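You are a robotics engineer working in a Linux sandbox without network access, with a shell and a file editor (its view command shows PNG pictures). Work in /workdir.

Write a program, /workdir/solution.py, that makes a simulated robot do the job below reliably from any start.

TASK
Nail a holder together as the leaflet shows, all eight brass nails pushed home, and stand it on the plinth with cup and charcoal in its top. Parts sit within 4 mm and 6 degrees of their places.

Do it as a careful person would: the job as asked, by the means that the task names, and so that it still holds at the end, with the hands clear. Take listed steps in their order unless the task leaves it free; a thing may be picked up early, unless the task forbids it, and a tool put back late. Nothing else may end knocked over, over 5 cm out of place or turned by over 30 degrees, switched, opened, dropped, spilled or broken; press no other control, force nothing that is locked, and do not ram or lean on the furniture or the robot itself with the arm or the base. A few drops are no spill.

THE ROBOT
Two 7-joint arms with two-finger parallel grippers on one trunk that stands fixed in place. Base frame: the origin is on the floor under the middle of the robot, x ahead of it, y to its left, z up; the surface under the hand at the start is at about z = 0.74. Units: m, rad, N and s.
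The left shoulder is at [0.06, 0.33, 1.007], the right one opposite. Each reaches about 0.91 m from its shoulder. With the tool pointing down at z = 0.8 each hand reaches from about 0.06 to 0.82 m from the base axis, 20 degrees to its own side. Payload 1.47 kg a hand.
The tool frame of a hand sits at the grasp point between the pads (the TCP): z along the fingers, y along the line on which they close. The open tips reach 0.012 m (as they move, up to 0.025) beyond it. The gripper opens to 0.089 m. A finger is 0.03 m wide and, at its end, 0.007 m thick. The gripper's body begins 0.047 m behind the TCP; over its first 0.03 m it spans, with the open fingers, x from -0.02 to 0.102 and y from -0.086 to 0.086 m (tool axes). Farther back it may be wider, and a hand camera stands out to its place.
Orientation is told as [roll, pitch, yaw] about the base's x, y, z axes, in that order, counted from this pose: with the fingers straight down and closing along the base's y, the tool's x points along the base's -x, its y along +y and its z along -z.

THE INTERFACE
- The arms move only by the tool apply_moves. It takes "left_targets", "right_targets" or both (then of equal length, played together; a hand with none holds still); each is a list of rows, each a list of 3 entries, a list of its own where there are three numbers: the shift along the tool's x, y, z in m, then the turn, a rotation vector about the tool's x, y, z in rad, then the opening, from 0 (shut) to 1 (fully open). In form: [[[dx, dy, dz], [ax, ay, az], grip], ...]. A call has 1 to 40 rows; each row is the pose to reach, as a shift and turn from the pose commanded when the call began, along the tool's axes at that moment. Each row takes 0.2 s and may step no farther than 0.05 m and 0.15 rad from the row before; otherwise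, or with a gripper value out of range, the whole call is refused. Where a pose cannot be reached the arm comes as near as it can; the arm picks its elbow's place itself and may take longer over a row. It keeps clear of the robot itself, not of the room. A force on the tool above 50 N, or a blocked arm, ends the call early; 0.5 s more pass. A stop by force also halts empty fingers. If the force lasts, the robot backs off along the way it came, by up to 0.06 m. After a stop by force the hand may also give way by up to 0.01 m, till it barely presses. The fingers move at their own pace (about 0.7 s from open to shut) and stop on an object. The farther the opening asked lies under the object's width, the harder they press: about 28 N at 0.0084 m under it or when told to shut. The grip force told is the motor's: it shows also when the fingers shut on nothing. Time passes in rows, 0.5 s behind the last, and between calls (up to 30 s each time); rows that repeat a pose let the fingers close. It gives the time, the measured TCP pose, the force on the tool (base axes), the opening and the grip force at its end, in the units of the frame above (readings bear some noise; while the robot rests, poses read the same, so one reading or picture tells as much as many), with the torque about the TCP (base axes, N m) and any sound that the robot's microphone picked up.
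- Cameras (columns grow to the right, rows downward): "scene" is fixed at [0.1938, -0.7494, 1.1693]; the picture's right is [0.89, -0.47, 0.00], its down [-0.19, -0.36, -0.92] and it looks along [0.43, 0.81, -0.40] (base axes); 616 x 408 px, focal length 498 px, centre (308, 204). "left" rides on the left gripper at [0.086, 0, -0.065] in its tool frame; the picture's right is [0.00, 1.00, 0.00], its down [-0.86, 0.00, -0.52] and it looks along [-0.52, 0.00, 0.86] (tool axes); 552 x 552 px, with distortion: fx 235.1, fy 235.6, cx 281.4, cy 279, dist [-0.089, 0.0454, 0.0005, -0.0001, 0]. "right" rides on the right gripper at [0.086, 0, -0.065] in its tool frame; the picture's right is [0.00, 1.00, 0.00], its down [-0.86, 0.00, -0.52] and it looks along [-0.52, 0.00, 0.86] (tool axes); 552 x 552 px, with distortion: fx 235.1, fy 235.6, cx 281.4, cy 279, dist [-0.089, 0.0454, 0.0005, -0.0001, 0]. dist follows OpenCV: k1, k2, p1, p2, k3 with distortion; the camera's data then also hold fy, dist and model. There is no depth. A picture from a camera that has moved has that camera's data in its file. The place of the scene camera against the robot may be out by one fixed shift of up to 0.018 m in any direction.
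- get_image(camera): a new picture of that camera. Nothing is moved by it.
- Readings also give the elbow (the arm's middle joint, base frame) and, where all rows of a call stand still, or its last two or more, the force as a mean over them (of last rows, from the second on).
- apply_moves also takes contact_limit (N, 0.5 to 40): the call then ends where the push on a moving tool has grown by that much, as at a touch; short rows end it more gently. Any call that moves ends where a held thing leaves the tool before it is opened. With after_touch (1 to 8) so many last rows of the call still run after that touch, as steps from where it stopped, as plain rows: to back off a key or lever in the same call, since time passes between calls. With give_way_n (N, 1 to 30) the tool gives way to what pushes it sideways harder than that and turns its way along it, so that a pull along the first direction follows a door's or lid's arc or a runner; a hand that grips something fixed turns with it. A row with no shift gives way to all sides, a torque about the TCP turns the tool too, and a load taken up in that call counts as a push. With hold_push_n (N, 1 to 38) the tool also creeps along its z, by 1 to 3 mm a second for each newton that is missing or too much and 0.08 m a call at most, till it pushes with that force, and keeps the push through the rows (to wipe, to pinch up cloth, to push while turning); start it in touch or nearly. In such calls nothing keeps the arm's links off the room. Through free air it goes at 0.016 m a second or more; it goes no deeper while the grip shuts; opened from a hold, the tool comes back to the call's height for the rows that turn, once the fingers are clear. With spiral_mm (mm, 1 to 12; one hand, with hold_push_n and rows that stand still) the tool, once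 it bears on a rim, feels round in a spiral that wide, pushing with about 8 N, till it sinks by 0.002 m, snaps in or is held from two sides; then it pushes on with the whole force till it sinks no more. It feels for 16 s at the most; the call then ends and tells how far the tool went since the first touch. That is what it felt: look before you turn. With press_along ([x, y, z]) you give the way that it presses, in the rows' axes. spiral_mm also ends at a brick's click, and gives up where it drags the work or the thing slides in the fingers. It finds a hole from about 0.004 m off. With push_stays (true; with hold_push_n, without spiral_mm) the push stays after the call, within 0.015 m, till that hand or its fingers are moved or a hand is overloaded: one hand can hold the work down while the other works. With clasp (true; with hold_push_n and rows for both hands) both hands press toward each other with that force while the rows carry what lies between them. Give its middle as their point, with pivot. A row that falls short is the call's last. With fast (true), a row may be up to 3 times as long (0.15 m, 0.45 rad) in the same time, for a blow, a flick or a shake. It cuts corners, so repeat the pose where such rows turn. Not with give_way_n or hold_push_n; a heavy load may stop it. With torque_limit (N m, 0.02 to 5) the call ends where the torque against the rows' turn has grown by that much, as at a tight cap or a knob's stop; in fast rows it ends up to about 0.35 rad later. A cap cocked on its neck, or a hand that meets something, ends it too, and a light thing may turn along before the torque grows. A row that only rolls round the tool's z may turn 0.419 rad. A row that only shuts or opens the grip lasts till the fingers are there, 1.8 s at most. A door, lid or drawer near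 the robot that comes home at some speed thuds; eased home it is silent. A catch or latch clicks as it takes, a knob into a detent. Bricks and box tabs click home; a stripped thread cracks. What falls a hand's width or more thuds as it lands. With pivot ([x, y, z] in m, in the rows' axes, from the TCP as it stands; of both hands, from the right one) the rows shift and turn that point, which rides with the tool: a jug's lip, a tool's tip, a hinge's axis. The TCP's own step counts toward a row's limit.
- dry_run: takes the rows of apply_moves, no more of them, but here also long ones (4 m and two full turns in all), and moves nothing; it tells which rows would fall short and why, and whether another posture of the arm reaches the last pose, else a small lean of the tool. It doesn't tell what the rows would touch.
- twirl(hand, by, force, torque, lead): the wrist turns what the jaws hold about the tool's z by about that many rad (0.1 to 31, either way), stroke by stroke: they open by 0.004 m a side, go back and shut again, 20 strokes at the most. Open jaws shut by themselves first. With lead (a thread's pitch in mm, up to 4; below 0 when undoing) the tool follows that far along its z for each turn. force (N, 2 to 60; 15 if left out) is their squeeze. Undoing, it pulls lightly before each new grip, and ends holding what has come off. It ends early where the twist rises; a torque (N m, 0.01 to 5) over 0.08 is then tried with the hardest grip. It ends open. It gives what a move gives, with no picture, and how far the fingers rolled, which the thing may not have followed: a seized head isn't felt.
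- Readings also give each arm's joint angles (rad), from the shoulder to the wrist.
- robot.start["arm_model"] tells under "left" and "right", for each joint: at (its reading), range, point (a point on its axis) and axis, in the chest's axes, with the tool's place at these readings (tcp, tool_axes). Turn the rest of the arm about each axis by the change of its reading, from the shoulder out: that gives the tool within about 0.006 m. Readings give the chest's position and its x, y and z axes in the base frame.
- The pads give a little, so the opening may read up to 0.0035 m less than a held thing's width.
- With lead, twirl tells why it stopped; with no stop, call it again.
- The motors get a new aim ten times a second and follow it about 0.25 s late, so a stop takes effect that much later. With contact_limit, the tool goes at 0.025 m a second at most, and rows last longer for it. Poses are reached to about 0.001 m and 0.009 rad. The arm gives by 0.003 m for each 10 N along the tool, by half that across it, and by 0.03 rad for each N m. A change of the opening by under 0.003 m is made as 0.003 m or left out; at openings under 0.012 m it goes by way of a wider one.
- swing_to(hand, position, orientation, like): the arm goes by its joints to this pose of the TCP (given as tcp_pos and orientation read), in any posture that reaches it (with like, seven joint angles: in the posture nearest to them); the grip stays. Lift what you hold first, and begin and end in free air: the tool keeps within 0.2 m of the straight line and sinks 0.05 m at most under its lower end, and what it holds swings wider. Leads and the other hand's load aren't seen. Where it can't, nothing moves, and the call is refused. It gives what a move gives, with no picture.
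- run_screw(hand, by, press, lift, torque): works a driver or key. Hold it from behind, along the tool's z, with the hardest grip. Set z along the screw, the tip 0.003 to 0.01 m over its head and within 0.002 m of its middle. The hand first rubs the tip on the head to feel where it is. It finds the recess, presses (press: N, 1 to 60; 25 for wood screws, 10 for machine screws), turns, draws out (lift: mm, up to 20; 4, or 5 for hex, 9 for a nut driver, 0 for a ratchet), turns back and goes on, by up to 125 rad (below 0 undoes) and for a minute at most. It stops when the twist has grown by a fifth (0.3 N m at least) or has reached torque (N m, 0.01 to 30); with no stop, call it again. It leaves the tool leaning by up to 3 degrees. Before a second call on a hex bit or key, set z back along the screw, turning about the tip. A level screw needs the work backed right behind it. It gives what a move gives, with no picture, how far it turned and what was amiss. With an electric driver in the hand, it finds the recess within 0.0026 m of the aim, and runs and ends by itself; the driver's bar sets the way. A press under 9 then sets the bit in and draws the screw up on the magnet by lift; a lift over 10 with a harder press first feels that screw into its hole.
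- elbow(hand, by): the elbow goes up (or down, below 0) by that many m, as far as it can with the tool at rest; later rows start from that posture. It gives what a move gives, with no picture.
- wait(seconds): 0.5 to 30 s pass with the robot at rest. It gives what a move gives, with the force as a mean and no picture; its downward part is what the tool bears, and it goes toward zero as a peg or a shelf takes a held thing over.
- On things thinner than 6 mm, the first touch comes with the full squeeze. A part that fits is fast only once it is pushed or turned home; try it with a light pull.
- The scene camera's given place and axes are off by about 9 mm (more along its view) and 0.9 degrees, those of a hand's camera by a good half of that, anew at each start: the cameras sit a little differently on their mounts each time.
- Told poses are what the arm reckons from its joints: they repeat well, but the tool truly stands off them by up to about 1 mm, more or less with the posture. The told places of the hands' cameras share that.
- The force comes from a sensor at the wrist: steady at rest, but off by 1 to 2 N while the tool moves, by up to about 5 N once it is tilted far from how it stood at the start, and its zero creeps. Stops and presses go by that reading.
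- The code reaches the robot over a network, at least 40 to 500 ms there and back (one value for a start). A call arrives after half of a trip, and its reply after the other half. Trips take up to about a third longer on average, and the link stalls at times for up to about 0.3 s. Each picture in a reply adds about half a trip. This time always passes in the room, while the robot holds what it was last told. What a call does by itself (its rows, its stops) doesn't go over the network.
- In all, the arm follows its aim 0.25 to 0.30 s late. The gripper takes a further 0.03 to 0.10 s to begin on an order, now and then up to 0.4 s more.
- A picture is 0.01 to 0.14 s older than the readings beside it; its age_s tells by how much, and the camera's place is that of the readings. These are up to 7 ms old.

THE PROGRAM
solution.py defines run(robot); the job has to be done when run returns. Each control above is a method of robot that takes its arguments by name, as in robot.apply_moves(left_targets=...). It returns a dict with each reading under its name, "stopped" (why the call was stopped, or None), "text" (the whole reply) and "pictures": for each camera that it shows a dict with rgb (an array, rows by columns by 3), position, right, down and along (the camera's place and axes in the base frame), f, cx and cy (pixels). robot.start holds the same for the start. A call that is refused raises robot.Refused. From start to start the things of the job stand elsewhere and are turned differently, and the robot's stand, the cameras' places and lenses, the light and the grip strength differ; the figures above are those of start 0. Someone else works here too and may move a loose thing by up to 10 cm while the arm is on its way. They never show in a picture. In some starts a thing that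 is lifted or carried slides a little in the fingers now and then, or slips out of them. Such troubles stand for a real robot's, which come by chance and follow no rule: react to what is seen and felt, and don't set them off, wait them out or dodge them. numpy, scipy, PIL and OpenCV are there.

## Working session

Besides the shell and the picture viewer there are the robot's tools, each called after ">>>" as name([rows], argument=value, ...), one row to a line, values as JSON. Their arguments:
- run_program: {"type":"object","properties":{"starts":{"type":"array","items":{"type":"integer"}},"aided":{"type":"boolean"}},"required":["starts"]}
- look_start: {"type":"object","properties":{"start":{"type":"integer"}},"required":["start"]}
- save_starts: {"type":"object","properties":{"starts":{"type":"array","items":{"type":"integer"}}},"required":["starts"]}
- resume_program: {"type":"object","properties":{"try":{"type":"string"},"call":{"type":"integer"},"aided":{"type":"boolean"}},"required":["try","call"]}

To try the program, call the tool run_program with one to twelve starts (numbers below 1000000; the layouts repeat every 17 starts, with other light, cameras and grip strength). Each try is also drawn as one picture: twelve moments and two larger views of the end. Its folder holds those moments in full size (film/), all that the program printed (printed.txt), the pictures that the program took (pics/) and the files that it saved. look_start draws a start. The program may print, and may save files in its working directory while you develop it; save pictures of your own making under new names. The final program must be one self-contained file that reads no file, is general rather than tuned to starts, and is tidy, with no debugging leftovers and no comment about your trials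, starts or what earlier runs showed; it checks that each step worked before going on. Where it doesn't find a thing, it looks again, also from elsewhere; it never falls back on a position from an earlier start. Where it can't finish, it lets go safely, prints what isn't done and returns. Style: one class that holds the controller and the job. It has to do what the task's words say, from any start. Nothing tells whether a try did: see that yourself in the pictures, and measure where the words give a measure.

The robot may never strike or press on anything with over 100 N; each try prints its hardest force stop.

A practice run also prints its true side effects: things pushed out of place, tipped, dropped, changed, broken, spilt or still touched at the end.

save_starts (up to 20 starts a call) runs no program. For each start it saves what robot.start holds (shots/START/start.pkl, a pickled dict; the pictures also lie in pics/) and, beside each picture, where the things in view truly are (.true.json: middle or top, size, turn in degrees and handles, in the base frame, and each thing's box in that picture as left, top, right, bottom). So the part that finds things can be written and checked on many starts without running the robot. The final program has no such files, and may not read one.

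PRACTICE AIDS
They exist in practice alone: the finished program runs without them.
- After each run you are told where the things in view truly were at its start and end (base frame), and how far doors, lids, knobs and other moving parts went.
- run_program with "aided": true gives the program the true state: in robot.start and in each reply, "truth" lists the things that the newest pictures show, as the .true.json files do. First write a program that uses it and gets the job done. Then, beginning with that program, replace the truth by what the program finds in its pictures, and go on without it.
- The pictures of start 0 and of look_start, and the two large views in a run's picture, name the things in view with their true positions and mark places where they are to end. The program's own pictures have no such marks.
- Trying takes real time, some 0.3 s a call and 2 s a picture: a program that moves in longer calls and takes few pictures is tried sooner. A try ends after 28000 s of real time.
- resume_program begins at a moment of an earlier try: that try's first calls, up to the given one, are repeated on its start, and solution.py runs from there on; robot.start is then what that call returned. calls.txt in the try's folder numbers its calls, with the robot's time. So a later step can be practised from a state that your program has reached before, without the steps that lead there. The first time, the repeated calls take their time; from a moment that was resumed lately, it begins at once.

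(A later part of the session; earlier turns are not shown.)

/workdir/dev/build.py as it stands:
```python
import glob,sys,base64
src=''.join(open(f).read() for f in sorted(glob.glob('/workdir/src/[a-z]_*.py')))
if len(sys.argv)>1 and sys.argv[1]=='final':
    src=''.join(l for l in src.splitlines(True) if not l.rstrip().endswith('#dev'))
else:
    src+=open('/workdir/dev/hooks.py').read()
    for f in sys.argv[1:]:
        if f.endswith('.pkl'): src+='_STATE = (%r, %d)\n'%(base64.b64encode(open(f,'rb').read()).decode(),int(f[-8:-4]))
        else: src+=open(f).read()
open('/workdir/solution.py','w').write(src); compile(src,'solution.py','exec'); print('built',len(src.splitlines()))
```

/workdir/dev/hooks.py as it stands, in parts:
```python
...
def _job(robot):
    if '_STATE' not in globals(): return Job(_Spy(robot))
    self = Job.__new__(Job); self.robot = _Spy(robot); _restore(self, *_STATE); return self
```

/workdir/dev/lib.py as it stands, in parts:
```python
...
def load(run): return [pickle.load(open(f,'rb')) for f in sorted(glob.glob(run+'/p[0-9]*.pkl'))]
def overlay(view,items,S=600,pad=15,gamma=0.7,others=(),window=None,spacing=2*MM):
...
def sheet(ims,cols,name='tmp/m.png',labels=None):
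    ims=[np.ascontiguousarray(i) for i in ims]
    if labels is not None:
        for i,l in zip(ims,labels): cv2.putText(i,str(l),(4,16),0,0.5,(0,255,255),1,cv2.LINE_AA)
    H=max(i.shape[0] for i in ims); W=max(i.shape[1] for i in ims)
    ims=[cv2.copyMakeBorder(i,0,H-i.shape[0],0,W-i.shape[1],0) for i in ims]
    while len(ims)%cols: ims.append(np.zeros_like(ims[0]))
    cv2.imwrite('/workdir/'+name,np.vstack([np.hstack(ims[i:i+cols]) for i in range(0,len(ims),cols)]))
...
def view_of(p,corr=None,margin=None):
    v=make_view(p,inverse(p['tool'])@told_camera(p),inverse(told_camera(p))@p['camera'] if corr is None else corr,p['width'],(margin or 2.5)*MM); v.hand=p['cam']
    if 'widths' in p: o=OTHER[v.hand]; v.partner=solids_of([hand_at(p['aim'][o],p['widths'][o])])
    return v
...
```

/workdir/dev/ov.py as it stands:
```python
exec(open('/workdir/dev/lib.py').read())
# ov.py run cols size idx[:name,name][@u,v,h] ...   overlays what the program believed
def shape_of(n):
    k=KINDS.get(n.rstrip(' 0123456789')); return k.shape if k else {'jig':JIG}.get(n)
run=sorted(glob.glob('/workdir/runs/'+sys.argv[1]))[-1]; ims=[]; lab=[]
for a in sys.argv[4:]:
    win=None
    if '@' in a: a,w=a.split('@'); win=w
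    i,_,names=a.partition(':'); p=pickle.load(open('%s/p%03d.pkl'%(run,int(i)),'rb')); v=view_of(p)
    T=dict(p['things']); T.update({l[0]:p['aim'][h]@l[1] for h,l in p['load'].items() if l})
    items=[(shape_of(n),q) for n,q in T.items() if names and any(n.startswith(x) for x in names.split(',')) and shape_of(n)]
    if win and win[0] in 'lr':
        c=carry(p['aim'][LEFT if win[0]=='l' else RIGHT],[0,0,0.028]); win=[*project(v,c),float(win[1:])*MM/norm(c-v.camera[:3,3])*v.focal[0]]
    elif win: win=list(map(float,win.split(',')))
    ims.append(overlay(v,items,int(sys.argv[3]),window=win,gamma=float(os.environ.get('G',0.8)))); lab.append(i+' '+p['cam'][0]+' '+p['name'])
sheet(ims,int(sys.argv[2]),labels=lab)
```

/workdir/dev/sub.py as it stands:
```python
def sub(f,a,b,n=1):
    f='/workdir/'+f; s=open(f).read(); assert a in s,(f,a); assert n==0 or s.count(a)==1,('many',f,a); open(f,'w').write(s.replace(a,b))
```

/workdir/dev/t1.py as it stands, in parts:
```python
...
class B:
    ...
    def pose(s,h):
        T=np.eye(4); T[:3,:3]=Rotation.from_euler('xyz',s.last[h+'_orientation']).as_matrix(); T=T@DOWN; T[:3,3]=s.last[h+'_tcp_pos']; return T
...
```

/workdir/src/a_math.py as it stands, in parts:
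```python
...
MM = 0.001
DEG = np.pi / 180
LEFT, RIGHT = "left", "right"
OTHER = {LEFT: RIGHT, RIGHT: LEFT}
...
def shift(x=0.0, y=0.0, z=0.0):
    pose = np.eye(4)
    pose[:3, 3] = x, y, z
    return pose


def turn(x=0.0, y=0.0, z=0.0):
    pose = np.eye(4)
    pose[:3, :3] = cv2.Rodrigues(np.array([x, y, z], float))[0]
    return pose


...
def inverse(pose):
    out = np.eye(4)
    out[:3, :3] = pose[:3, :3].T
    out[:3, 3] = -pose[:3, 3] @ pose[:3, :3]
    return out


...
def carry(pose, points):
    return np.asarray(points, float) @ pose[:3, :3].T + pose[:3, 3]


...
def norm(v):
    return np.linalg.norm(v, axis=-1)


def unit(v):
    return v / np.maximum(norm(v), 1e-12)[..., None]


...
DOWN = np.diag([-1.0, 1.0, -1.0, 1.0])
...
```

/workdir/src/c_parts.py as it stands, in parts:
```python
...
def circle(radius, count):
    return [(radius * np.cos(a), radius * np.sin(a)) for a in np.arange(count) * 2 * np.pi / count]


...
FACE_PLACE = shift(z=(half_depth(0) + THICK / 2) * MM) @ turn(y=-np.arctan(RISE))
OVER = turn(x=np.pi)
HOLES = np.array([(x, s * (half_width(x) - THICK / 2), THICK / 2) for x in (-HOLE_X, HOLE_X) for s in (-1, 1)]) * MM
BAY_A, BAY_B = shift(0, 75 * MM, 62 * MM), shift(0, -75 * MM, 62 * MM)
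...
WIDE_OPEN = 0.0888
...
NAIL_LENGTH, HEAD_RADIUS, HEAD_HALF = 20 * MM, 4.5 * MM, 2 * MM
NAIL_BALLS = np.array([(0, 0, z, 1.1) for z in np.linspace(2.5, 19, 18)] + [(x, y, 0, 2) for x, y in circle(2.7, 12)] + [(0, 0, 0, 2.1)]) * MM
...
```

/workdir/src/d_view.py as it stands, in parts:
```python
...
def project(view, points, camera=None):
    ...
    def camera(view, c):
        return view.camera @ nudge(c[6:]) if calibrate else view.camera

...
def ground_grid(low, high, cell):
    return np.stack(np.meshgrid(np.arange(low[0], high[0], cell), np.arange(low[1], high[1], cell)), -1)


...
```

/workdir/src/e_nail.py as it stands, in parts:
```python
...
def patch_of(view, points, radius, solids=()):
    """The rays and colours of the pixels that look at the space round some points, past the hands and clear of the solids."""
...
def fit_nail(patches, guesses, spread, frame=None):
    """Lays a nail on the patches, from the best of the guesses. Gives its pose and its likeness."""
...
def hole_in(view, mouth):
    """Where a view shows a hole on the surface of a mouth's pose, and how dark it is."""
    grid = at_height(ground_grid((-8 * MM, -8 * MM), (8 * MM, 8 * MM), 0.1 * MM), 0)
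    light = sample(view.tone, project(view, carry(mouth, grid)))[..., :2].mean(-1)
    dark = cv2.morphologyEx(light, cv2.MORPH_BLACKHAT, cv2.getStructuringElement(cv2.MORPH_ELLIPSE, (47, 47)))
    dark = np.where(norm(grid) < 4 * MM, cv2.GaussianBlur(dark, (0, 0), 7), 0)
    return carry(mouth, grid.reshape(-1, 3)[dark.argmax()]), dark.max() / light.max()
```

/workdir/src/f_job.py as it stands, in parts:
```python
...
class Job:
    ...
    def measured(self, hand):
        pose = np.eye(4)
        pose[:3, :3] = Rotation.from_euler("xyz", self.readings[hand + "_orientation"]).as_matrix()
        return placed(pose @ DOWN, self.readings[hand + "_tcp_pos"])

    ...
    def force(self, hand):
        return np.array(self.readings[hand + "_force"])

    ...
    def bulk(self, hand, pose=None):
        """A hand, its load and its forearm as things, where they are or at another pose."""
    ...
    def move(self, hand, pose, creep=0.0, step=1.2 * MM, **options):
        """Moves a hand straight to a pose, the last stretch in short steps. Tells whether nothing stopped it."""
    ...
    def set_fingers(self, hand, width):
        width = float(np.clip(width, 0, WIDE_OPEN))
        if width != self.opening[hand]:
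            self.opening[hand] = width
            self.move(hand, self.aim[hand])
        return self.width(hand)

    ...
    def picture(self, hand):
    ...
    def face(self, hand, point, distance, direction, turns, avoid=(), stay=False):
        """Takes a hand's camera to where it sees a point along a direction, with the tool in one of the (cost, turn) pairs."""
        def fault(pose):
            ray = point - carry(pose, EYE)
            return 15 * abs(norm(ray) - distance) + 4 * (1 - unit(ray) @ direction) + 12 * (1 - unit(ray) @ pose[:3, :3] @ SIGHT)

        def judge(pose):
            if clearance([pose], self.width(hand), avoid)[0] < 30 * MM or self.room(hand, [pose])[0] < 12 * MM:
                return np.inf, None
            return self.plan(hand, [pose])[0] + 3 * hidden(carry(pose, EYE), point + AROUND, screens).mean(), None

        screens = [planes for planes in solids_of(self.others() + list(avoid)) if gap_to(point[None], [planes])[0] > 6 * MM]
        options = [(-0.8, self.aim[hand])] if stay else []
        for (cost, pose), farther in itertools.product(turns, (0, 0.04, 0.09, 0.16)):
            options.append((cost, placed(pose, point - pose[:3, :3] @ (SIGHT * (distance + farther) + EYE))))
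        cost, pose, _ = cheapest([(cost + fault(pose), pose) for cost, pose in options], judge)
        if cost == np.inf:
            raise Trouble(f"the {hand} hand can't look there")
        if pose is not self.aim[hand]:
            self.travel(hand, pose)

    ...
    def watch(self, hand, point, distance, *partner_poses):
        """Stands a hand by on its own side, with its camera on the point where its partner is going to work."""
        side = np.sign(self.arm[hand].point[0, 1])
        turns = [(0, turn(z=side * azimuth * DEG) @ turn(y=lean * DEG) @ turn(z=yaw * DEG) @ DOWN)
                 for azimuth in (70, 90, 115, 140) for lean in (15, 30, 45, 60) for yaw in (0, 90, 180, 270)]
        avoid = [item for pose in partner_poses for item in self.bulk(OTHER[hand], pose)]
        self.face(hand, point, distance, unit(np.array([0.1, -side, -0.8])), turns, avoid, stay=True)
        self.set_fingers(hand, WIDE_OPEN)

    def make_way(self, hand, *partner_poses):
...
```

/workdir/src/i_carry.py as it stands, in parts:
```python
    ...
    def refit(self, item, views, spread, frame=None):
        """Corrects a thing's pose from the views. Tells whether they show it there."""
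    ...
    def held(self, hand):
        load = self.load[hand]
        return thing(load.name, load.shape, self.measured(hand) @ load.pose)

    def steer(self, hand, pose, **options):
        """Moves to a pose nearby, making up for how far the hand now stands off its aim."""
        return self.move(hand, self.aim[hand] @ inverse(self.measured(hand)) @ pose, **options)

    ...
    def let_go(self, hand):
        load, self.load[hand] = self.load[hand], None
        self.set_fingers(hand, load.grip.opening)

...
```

```bash
cd /workdir && cut -c1-200 runs/011_start1/log.txt | tail -n 26; python3 dev/ov.py 011_start1 3 520 4@l20 5@r20 6@l20 7@l20 6 7
```

```text
#86 202s   . move r <[512.2 -302.2 805] [-0.2 0 -41.5]> e [-0 0.2 -0.2] F [0.1 0.5 0] w 1.9 23.7
#87 204s   . move l <[558.3 244.7 894.7] [0 4.1 179.9]> e [0.2 -0.2 0.1] F [0.7 -0.4 -0.3] w 15.9 0.2
#88 210s   . swing r <[443.3 -111.9 897] [-20.8 -43.2 104.6]> e [-0.6 -0.1 -0.6] F [1.7 1 1.1] w 1.9 23.8 q [-0 -0.1 0.3 2.6 1.4 0.7 0.7]
#89 214s   . swing l <[476.5 -24.4 966.7] [-44.7 -14.9 -0.1]> e [0.1 -0.1 0.2] F [0.3 0.1 -0.3] w 15.9 0 q [-0.1 -0 0.7 2.3 1.2 0.5 2.7]
#90 214s   . pic 1 l hand_over<fetch
#91 216s   . move l <[433 -45.4 933.1] [-44.6 -15 -0.2]> e [-0.6 0.1 0.1] F [0.7 -0.2 -0.1] w 15.9 0
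#92 216s   . pic 2 l hand_over<fetch
#93 216s   . pic 3 r hand_over<fetch
#93 216s refit nail 7 0.9398 <[444.3 -82.9 898] [159.3 43 75.6]> by [1.429 -1.7065 -0.3313] [0 -0 0]
#94 218s   . move l <[434.9 -47.8 932.9] [-44.6 -15 -0.2]> e [-0.1 -0.6 0.3] F [0.7 0 -0.1] w 15.9 0
#95 221s   . move l <[440.3 -67.6 913.1] [-44.6 -15 -0.2]> e [-0.1 0.1 0.3] F [0.5 -0.3 -0.6] w 15.9 0.1
#96 222s   . move l <[440.4 -67.5 913.2] [-44.6 -15 -0.2]> e [0 0.2 0.4] F [0.4 -0.1 -0.5] w 8.9 27.9
#97 222s   . pic 4 l hand_over<fetch
#98 222s   . pic 5 r hand_over<fetch
#99 225s   . move r <[443.7 -111.9 898] [-20.8 -43.1 104.7]> e [-0.2 -0.1 0.4] F [1.9 0.7 1.2] w 8.1 0
#100 227s   . move r <[434.3 -147.7 931.8] [-20.9 -43.1 104.6]> e [-0.4 -0.5 0] F [1.8 1 1.5] w 8.1 0.1
#100 227s === STATE 100 handed
#101 230s   . swing r <[344.4 -191.7 1132.1] [-21.1 -43.1 104.4]> e [-0.3 0.1 0.3] F [1.7 1 1.5] w 8.1 0.1 q [-0.2 -0.8 0 2.5 0.8 1.4 1.2]
#102 234s   . swing r <[566 121.3 844.3] [0 60 -70]> e [-0.1 0.6 0.2] F [1.9 -0.2 -0.2] w 8.1 0.1 q [0.2 0.9 0.4 1.4 0.9 1 -2.1]
#103 236s   . move r <[565.9 121.1 844.3] [-0.1 60 -70.1]> e [-0.2 0.4 0.2] F [1.7 -0.2 -0.2] w 88.8 0
#104 240s   . swing l <[396.7 91.9 1033.4] [11 -29.2 -101.9]> e [-0.2 -0.1 0] F [0.7 -0.4 -0.7] w 8.9 27.7 q [0.1 -0.5 0.3 2.4 0.7 1 1.4]
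#105 242s   . swing l <[529.9 211.8 904.9] [-0.1 3.4 179.9]> e [0 0.4 0.5] F [0.9 -0.2 -0.1] w 8.9 27.5 q [0 0.1 0.2 2.1 -0 0.9 0.3]
#106 244s   . move l <[529.9 211.4 884.1] [-0.1 3.3 179.9]> e [0 0 -0.3] F [0.5 -0.2 -0.4] w 8.9 28
#107 244s   . pic 6 l run<<module>
#108 244s   . pic 7 r run<<module>
#108 244s === STATE 108 over hole
```

View /workdir/tmp/m.png

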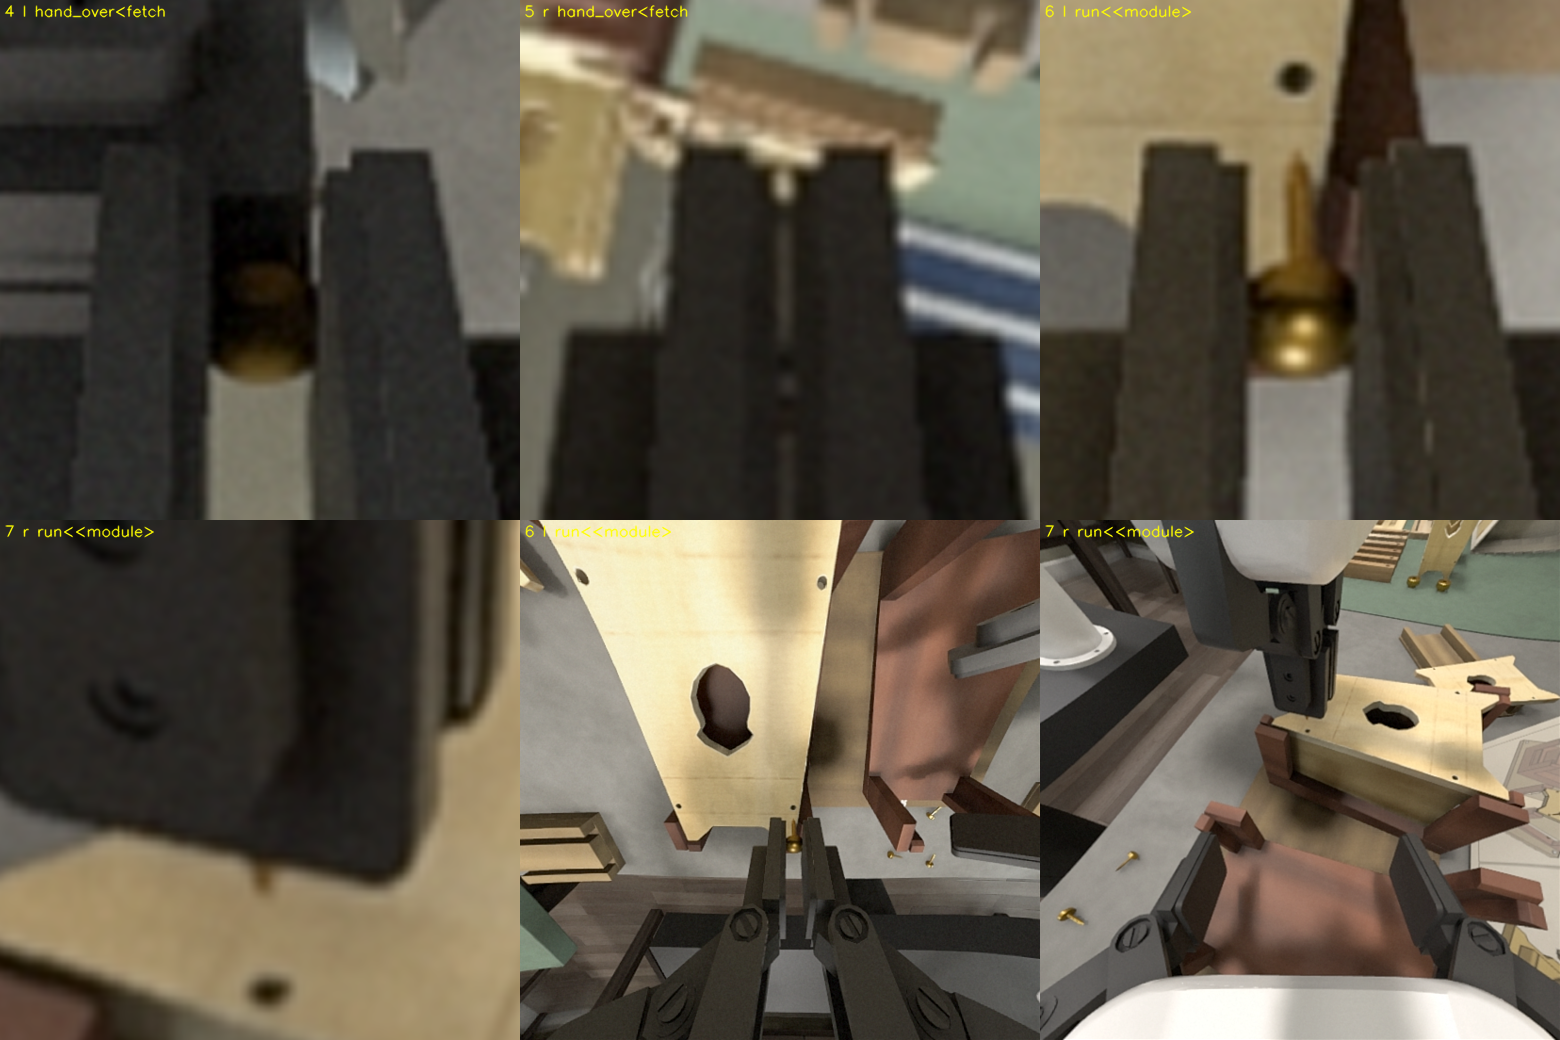

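```bash
cd /workdir && tail -n 3 runs/011_start1/calls.txt; python3 - <<'E'
exec(open('/workdir/dev/sub.py').read())
sub('src/f_job.py','''        turns = [(0, turn(z=side * azimuth * DEG) @ turn(y=lean * DEG) @ turn(z=yaw * DEG) @ DOWN)
                 for azimuth in (70, 90, 115, 140) for lean in (15, 30, 45, 60) for yaw in (0, 90, 180, 270)]
        avoid = [item for pose in partner_poses for item in self.bulk(OTHER[hand], pose)]
        self.face(hand, point, distance, unit(np.array([0.1, -side, -0.8])), turns, avoid, stay=True)
        self.set_fingers(hand, WIDE_OPEN)
''','''        turns = [(0, turn(z=side * azimuth * DEG) @ turn(y=lean * DEG) @ turn(z=yaw * DEG) @ DOWN)
                 for azimuth in (75, 95, 115, 140) for lean in (20, 35, 50, 65) for yaw in range(0, 360, 45)]
        avoid = [item for pose in partner_poses for item in self.bulk(OTHER[hand], pose)]
        self.set_fingers(hand, WIDE_OPEN)
        self.face(hand, point, distance, unit(np.array([0.1, -side, -0.5])), turns, avoid, stay=True)
''')
sub('src/f_job.py',"+ 4 * (1 - unit(ray) @ direction)","+ norm((unit(ray) - direction) * (1.4, 1.4, 5)) ** 2")
sub('src/f_job.py',"avoid)[0] < 30 * MM","avoid)[0] < 22 * MM")
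sub('src/f_job.py',"(0, 0.04, 0.09, 0.16)","(0, 0.025, 0.05, 0.09, 0.16)")
E
cat > dev/x_c.py <<'E'
def nails(self):
    return [(t['centre'],t['yaw'],t['tilt'],t['foot_top_z']) for t in self.robot.truth if 'dome' in t['name'] and t['centre'][2]>0.8]
def run(robot):
    self=_job(robot)
    try:
        mouth=self.things['jig'].pose@BAY_A@FACE_PLACE@shift(*HOLES[0])@OVER
        hand=LEFT; load=self.load[hand]; hover=self.aim[hand]; tool=hover@shift(z=22*MM)
        self.watch(OTHER[hand],mouth[:3,3],0.12,hover,tool)
        views=[self.picture(hand),self.picture(OTHER[hand])]
        holes=[hole_in(v,mouth) for v in views]
        self.log('holes',*[x for h in holes for x in ((h[0]-mouth[:3,3])/MM,h[1])])
        views[1].camera=shift(*holes[0][0]-holes[1][0])@views[1].camera
        item=self.held(hand); self.refit(item,views,[0.01,0.002,0.01,0.03,0.2,0],self.measured(hand)@shift(z=0.022))
        self.log('in hand',inverse(self.measured(hand))@item.pose, nails(self))
        tip=carry(inverse(self.measured(hand))@item.pose,[0,0,NAIL_LENGTH])
        def go(depth,**k):
            m=self.measured(hand); want=holes[0][0]+mouth[:3,2]*depth*MM
            ok=self.steer(hand,shift(*want-carry(m,tip))@m,**k)
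            self.log('depth',depth,((carry(self.measured(hand),tip)-holes[0][0])@mouth[:3,:3]/MM).round(2),self.force(hand)); return ok
        for d in (-4,-2.5,-1.5): go(d)
        self.picture(LEFT); self.picture(RIGHT); self.save('close')
        for k in range(24):
            self.move(hand,self.aim[hand]@shift(z=MM))
            d=(carry(self.measured(hand),tip)-holes[0][0])@mouth[:3,:3]/MM
            self.log('depth',d.round(2),self.force(hand))
            if k in (3,9): self.picture(LEFT); self.picture(RIGHT)
            if self.force(hand)[2]>36 or d[2]>15: break
        self.picture(RIGHT); self.picture(LEFT); self.log(nails(self))
        self.let_go(hand); self.move(hand,self.aim[hand]@shift(z=-20*MM)); self.picture(RIGHT); self.picture(LEFT); self.log(nails(self))
        self.save('released')
    except Exception: print(_tb.format_exc()[-400:])
    print('real',round(_time.time()-_T0))
E
python3 dev/build.py dev/x_c.py runs/011_start1/state0108.pkl
```

```text
106 243.6 s apply_moves
107 244.0 s get_image
108 244.6 s get_image
built 1519
```

>>> resume_program(try="011_start1", call=108, aided=true)

```text
start 1: the program ran to its end; ended at 292 s after 42 calls; force stops 0; side effects: none; picture: runs/012_start1/film.png
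truly, at the start (base frame, m): small plinth middle [0.607, -0.075, 0.76], turned -90.0 degrees; drilled side panel middle [0.441, 0.482, 0.78], turned -88.0 degrees; drilled side panel middle [0.393, 0.481, 0.78], turned -88.0 degrees; drilled keyhole panel middle [0.702, 0.436, 0.764], turned -152.0 degrees; drilled keyhole panel middle [0.642, 0.546, 0.764], turned -152.0 degrees; tin cup middle [0.574, -0.222, 0.76], turned 88.0 degrees; charcoal tablet middle [0.461, -0.274, 0.748], turned -50.0 degrees; brass dome nail middle [0.4, 0.079, 0.744], turned -108.0 degrees; brass dome nail middle [0.522, -0.311, 0.744], turned 138.0 degrees; brass dome nail middle [0.524, -0.069, 0.744], turned -119.0 degrees; brass dome nail middle [0.389, -0.226, 0.744], turned -62.0 degrees; brass dome nail middle [0.393, 0.031, 0.744], turned -4.0 degrees; brass dome nail middle [0.468, 0.051, 0.744], turned -33.0 degrees; nail block middle [0.462, -0.12, 0.746], turned -90.0 degrees; leaflet middle [0.798, 0.123, 0.873], turned -91.0 degrees
truly, at the end (base frame, m): small plinth middle [0.607, -0.075, 0.76], turned -90.0 degrees; drilled side panel middle [0.583, 0.283, 0.802], turned -175.0 degrees; drilled side panel middle [0.583, 0.208, 0.802], turned 175.0 degrees; drilled keyhole panel middle [0.702, 0.437, 0.764], turned -152.0 degrees; drilled keyhole panel middle [0.583, 0.245, 0.834], turned -180.0 degrees; brass dome nail middle [0.4, 0.079, 0.744], turned -108.0 degrees; brass dome nail middle [0.533, 0.212, 0.832], turned 97.0 degrees; brass dome nail middle [0.524, -0.069, 0.744], turned -119.0 degrees; brass dome nail middle [0.393, 0.031, 0.744], turned -4.0 degrees; brass dome nail middle [0.468, 0.051, 0.744], turned -33.0 degrees; leaflet middle [0.798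, 0.123, 0.873], turned -91.0 degrees; slotted block middle [0.416, 0.481, 0.754], turned -88.0 degrees; nail block middle [0.462, -0.12, 0.746], turned -90.0 degrees; panel rest middle [0.673, 0.489, 0.75], turned -62.0 degrees
real 107
```

```bash
cd /workdir && grep -v '\. move' runs/012_start1/log.txt | cut -c1-200; python3 dev/ov.py 012_start1 4 400 0:nail@l20 2@l20 4@l20 6@l20 1:nail@l20 3@l20 5@l20 7@l20 9@l20 8@l20 10@l35 11@l35
```

```text
#109 249s   . swing r <[471.5 44.2 1009.3] [-54.4 -0.5 -161.8]> e [-0.9 -0.1 0.2] F [1.4 -0.2 -0.3] w 88.8 0 q [0.1 0.2 0.3 1.9 1 1.2 -0.4]
#110 252s   . swing r <[555.7 126.3 941.9] [-0.2 -50.1 105.2]> e [-0.1 -0.3 0.1] F [1.4 -0.8 0.4] w 88.8 0.1 q [0.4 0.6 0.2 1.5 0.9 1 1.3]
#111 252s   . pic 0 l run<<module>
#112 252s   . pic 1 r run<<module>
#112 252s holes [-0.1995 -0.1001 -0.0124] 0.4075 [-0.3984 -1.1003 -0.0248] 0.0956
#112 252s refit nail 7 0.747 <[531.7 211.5 863.2] [-176.7 -0.1 -90]> by [0.3267 0.1749 0.6445] [-0.2374 0.1222 -0.014]
#112 252s in hand <[0.5 -0.2 21.3] [-0.1 0.2 90]> [([0.532, 0.211, 0.855], 93.0, 3, [0.844, 0.866])]
#113 254s depth -4 [0.8 -0.2 -4.05] [0.2 0.2 -0.4]
#114 256s depth -2.5 [-0.98 0.09 -2.86] [0.6 -0.3 -0.1]
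#115 257s depth -1.5 [0.8 -0.01 -0.84] [0.5 0.2 -0.5]
#116 257s   . pic 2 l run<<module>
#117 257s   . pic 3 r run<<module>
#117 257s === STATE 117 close
#118 259s depth [0.43 -0.21 0.34] [0.5 0 -0.5]
#119 260s depth [0.28 -0.21 1.13] [0.7 -0.1 -0.5]
#120 261s depth [0.2 -0.21 2.33] [0.5 0.1 -0.5]
#121 262s depth [0.14 -0.01 3.32] [0.4 -0.1 -0.4]
#122 262s   . pic 4 l run<<module>
#123 262s   . pic 5 r run<<module>
#124 265s depth [0.2 -0.11 4.03] [0.3 -0.1 -0.2]
#125 266s depth [0.02 0.09 5.32] [0.7 0.1 -0.5]
#126 267s depth [0.19 0.09 5.83] [0.5 0.2 0.8]
#127 268s depth [0.46 -0.01 6.25] [0.8 0.2 1.4]
#128 269s depth [0.42 0.19 6.95] [0.1 0.4 2.3]
#129 270s depth [0.49 0.19 7.35] [-0.3 0.4 3.2]
#130 270s   . pic 6 l run<<module>
#131 270s   . pic 7 r run<<module>
#132 273s depth [0.49 0.3 7.45] [-0.7 0.5 3.6]
#133 274s depth [0.44 0.4 9.76] [0.3 0 2.3]
#134 275s depth [0.37 0.4 10.95] [0.2 -0.3 2.4]
#135 276s depth [0.41 0.39 11.96] [0.3 -0.1 2.8]
#136 277s depth [0.48 0.39 12.36] [-0.3 0 4]
#137 278s depth [0.48 0.39 12.46] [-0.6 0 4.6]
#138 279s depth [0.34 0.29 12.96] [-1.1 0.4 5.8]
#139 280s depth [0.41 0.3 13.46] [-2 0.6 7.5]
#140 282s depth [0.41 0.5 13.56] [-2.3 0.7 8.2]
#141 283s depth [0.58 0.6 14.07] [-2.5 0.6 8.9]
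#142 284s depth [0.88 0.5 14.69] [-3.1 0.9 10]
#143 285s depth [1.05 0.5 14.89] [-2.6 0.5 10.6]
#144 286s depth [1.59 0.6 15.83] [-4.1 1.3 12.2]
#145 286s   . pic 8 r run<<module>
#146 286s   . pic 9 l run<<module>
#146 286s [([0.534, 0.211, 0.832], 96.0, 1, [0.821, 0.843])]
#149 291s   . pic 10 r run<<module>
#150 291s   . pic 11 l run<<module>
#150 291s [([0.533, 0.212, 0.832], 97.0, 3, [0.821, 0.843])]
#150 291s === STATE 150 released
```

View /workdir/tmp/m.png

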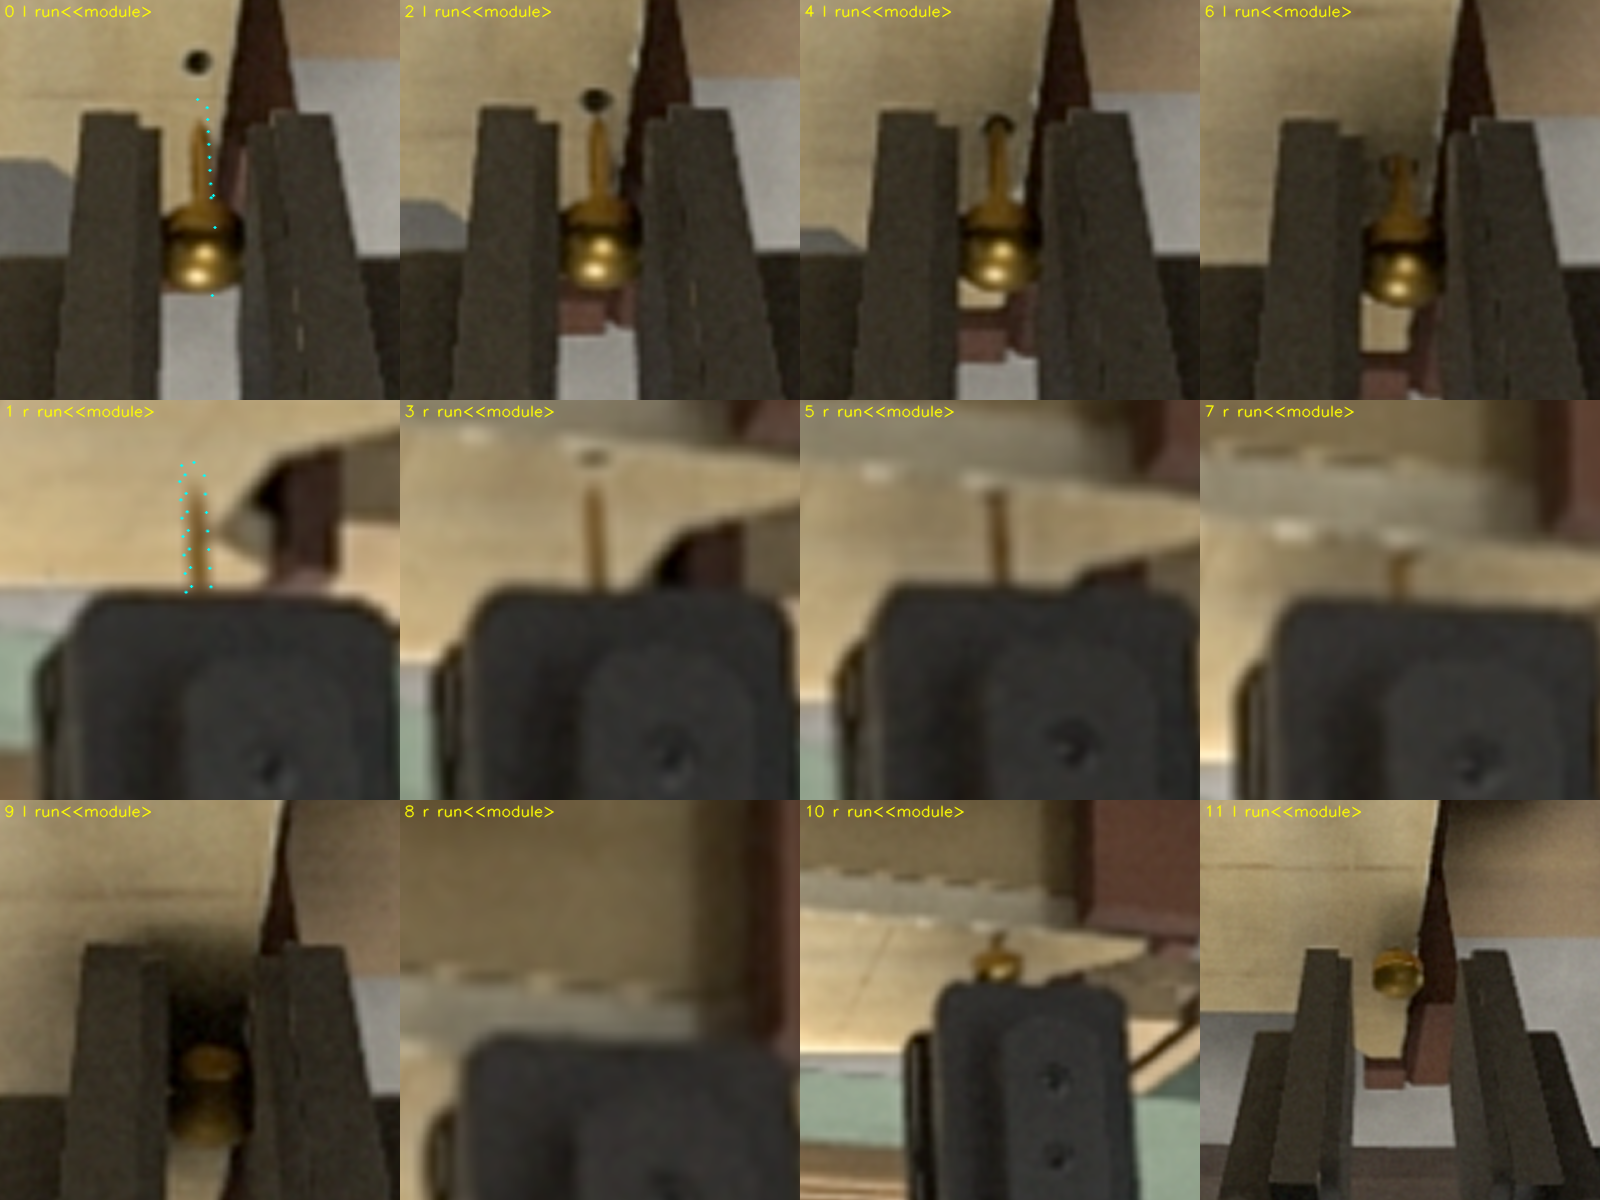

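```bash
cd /workdir && grep '\. move' runs/012_start1/log.txt | cut -c1-130 | sed -n '1,9p;26,32p'; cat > tmp/d.py <<'E'
exec(open('/workdir/dev/lib.py').read())
ims=[]
for r in sorted(glob.glob('runs/010_start*')):
    for p in load(r):
        if p['name'].startswith('take') and p['cam']=='right':
            v=view_of(p); n=min((k for k in p['things'] if k[:4]=='nail' and k[5].isdigit()),key=lambda k:norm(p['things'][k][:2,3]-p['tool'][:2,3]))
            P,l=fit_nail([patch_of(v,carry(p['things'][n],NAIL_BALLS[:,:3]),0.011)],[p['things'][n]],[.01,.01,0,0,0,.3])
            z=P[:3,2]; d=unit(P[:3,3]-v.camera[:3,3]); print(l,np.arccos(d@z)/DEG)
            g=ground_grid((-.008,-.008),(.024,.008),0.00004); y=np.cross(z,[0,0,1])
            im=cv2.remap(v.rgb,project(v,P[:3,3]+g[...,:1]*z+g[...,1:]*y).astype(np.float32),None,cv2.INTER_CUBIC).clip(0,255).astype(np.uint8)[:,:,::-1].copy()
            for i in range(0,800,50):
                for j in range(0,400,50): cv2.circle(im,(i,j),2 if i==200 else 1,(255,255,0),-1)
            ims.append(im)
p=load('runs/012_start1')[10]; v=view_of(p); ims.append(overlay(v,[],400,window=[*project(v,np.array([.533,.2115,.839])),14]))
sheet(ims,2)
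E
python3 tmp/d.py
```

```text
#113 254s   . move l <[530.5 211.3 879.9] [-0.1 3.4 179.9]> e [0.8 0.2 0.2] F [0.2 0.2 -0.4] w 8.9 27.4
#114 256s   . move l <[528.8 211 878.6] [-0.1 3.4 179.9]> e [-0.2 0.1 0.4] F [0.6 -0.3 -0.1] w 8.9 28
#115 257s   . move l <[530.7 211.1 876.7] [-0.1 3.4 -180]> e [0.7 0.1 -0.2] F [0.5 0.2 -0.5] w 8.9 28.1
#118 259s   . move l <[530.4 211.3 875.5] [-0.1 3.4 -180]> e [0.3 0.3 -0.4] F [0.5 0 -0.5] w 8.9 28.2
#119 260s   . move l <[530.3 211.3 874.7] [-0.1 3.4 -180]> e [0.1 0.3 -0.2] F [0.7 -0.1 -0.5] w 8.9 28.4
#120 261s   . move l <[530.3 211.3 873.5] [-0.1 3.4 -180]> e [0.1 0.3 -0.4] F [0.5 0.1 -0.5] w 8.9 28.2
#121 262s   . move l <[530.3 211.1 872.5] [-0.1 3.4 -180]> e [0 0.1 -0.4] F [0.4 -0.1 -0.4] w 8.9 27.4
#124 265s   . move l <[530.4 211.2 871.8] [-0.1 3.4 -180]> e [0 0.2 -0.1] F [0.3 -0.1 -0.2] w 8.9 27.6
#125 266s   . move l <[530.3 211 870.5] [-0.1 3.4 -180]> e [-0.1 -0 -0.4] F [0.7 0.1 -0.5] w 8.9 27.7
#144 286s   . move l <[532.4 210.5 860.1] [-0.1 3.6 179.9]> e [0.9 -0.5 6.2] F [-4.1 1.3 12.2] w 8.9 27.9
#147 290s   . move l <[531.8 210.5 860.2] [-0.1 3.4 180]> e [0.3 -0.5 6.3] F [0.3 0 -0.3] w 16.5 0
#148 291s   . move l <[530.1 210.9 874.3] [-0.1 3.5 -180]> e [-0.1 -0.1 0.4] F [0 0 -0.5] w 16.5 0.1
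0.9299231587309152 131.83281403291548
0.919245086779135 131.60634581962816
0.9407334360791386 65.19147084066294
0.9156254707193743 131.3037460140487
```

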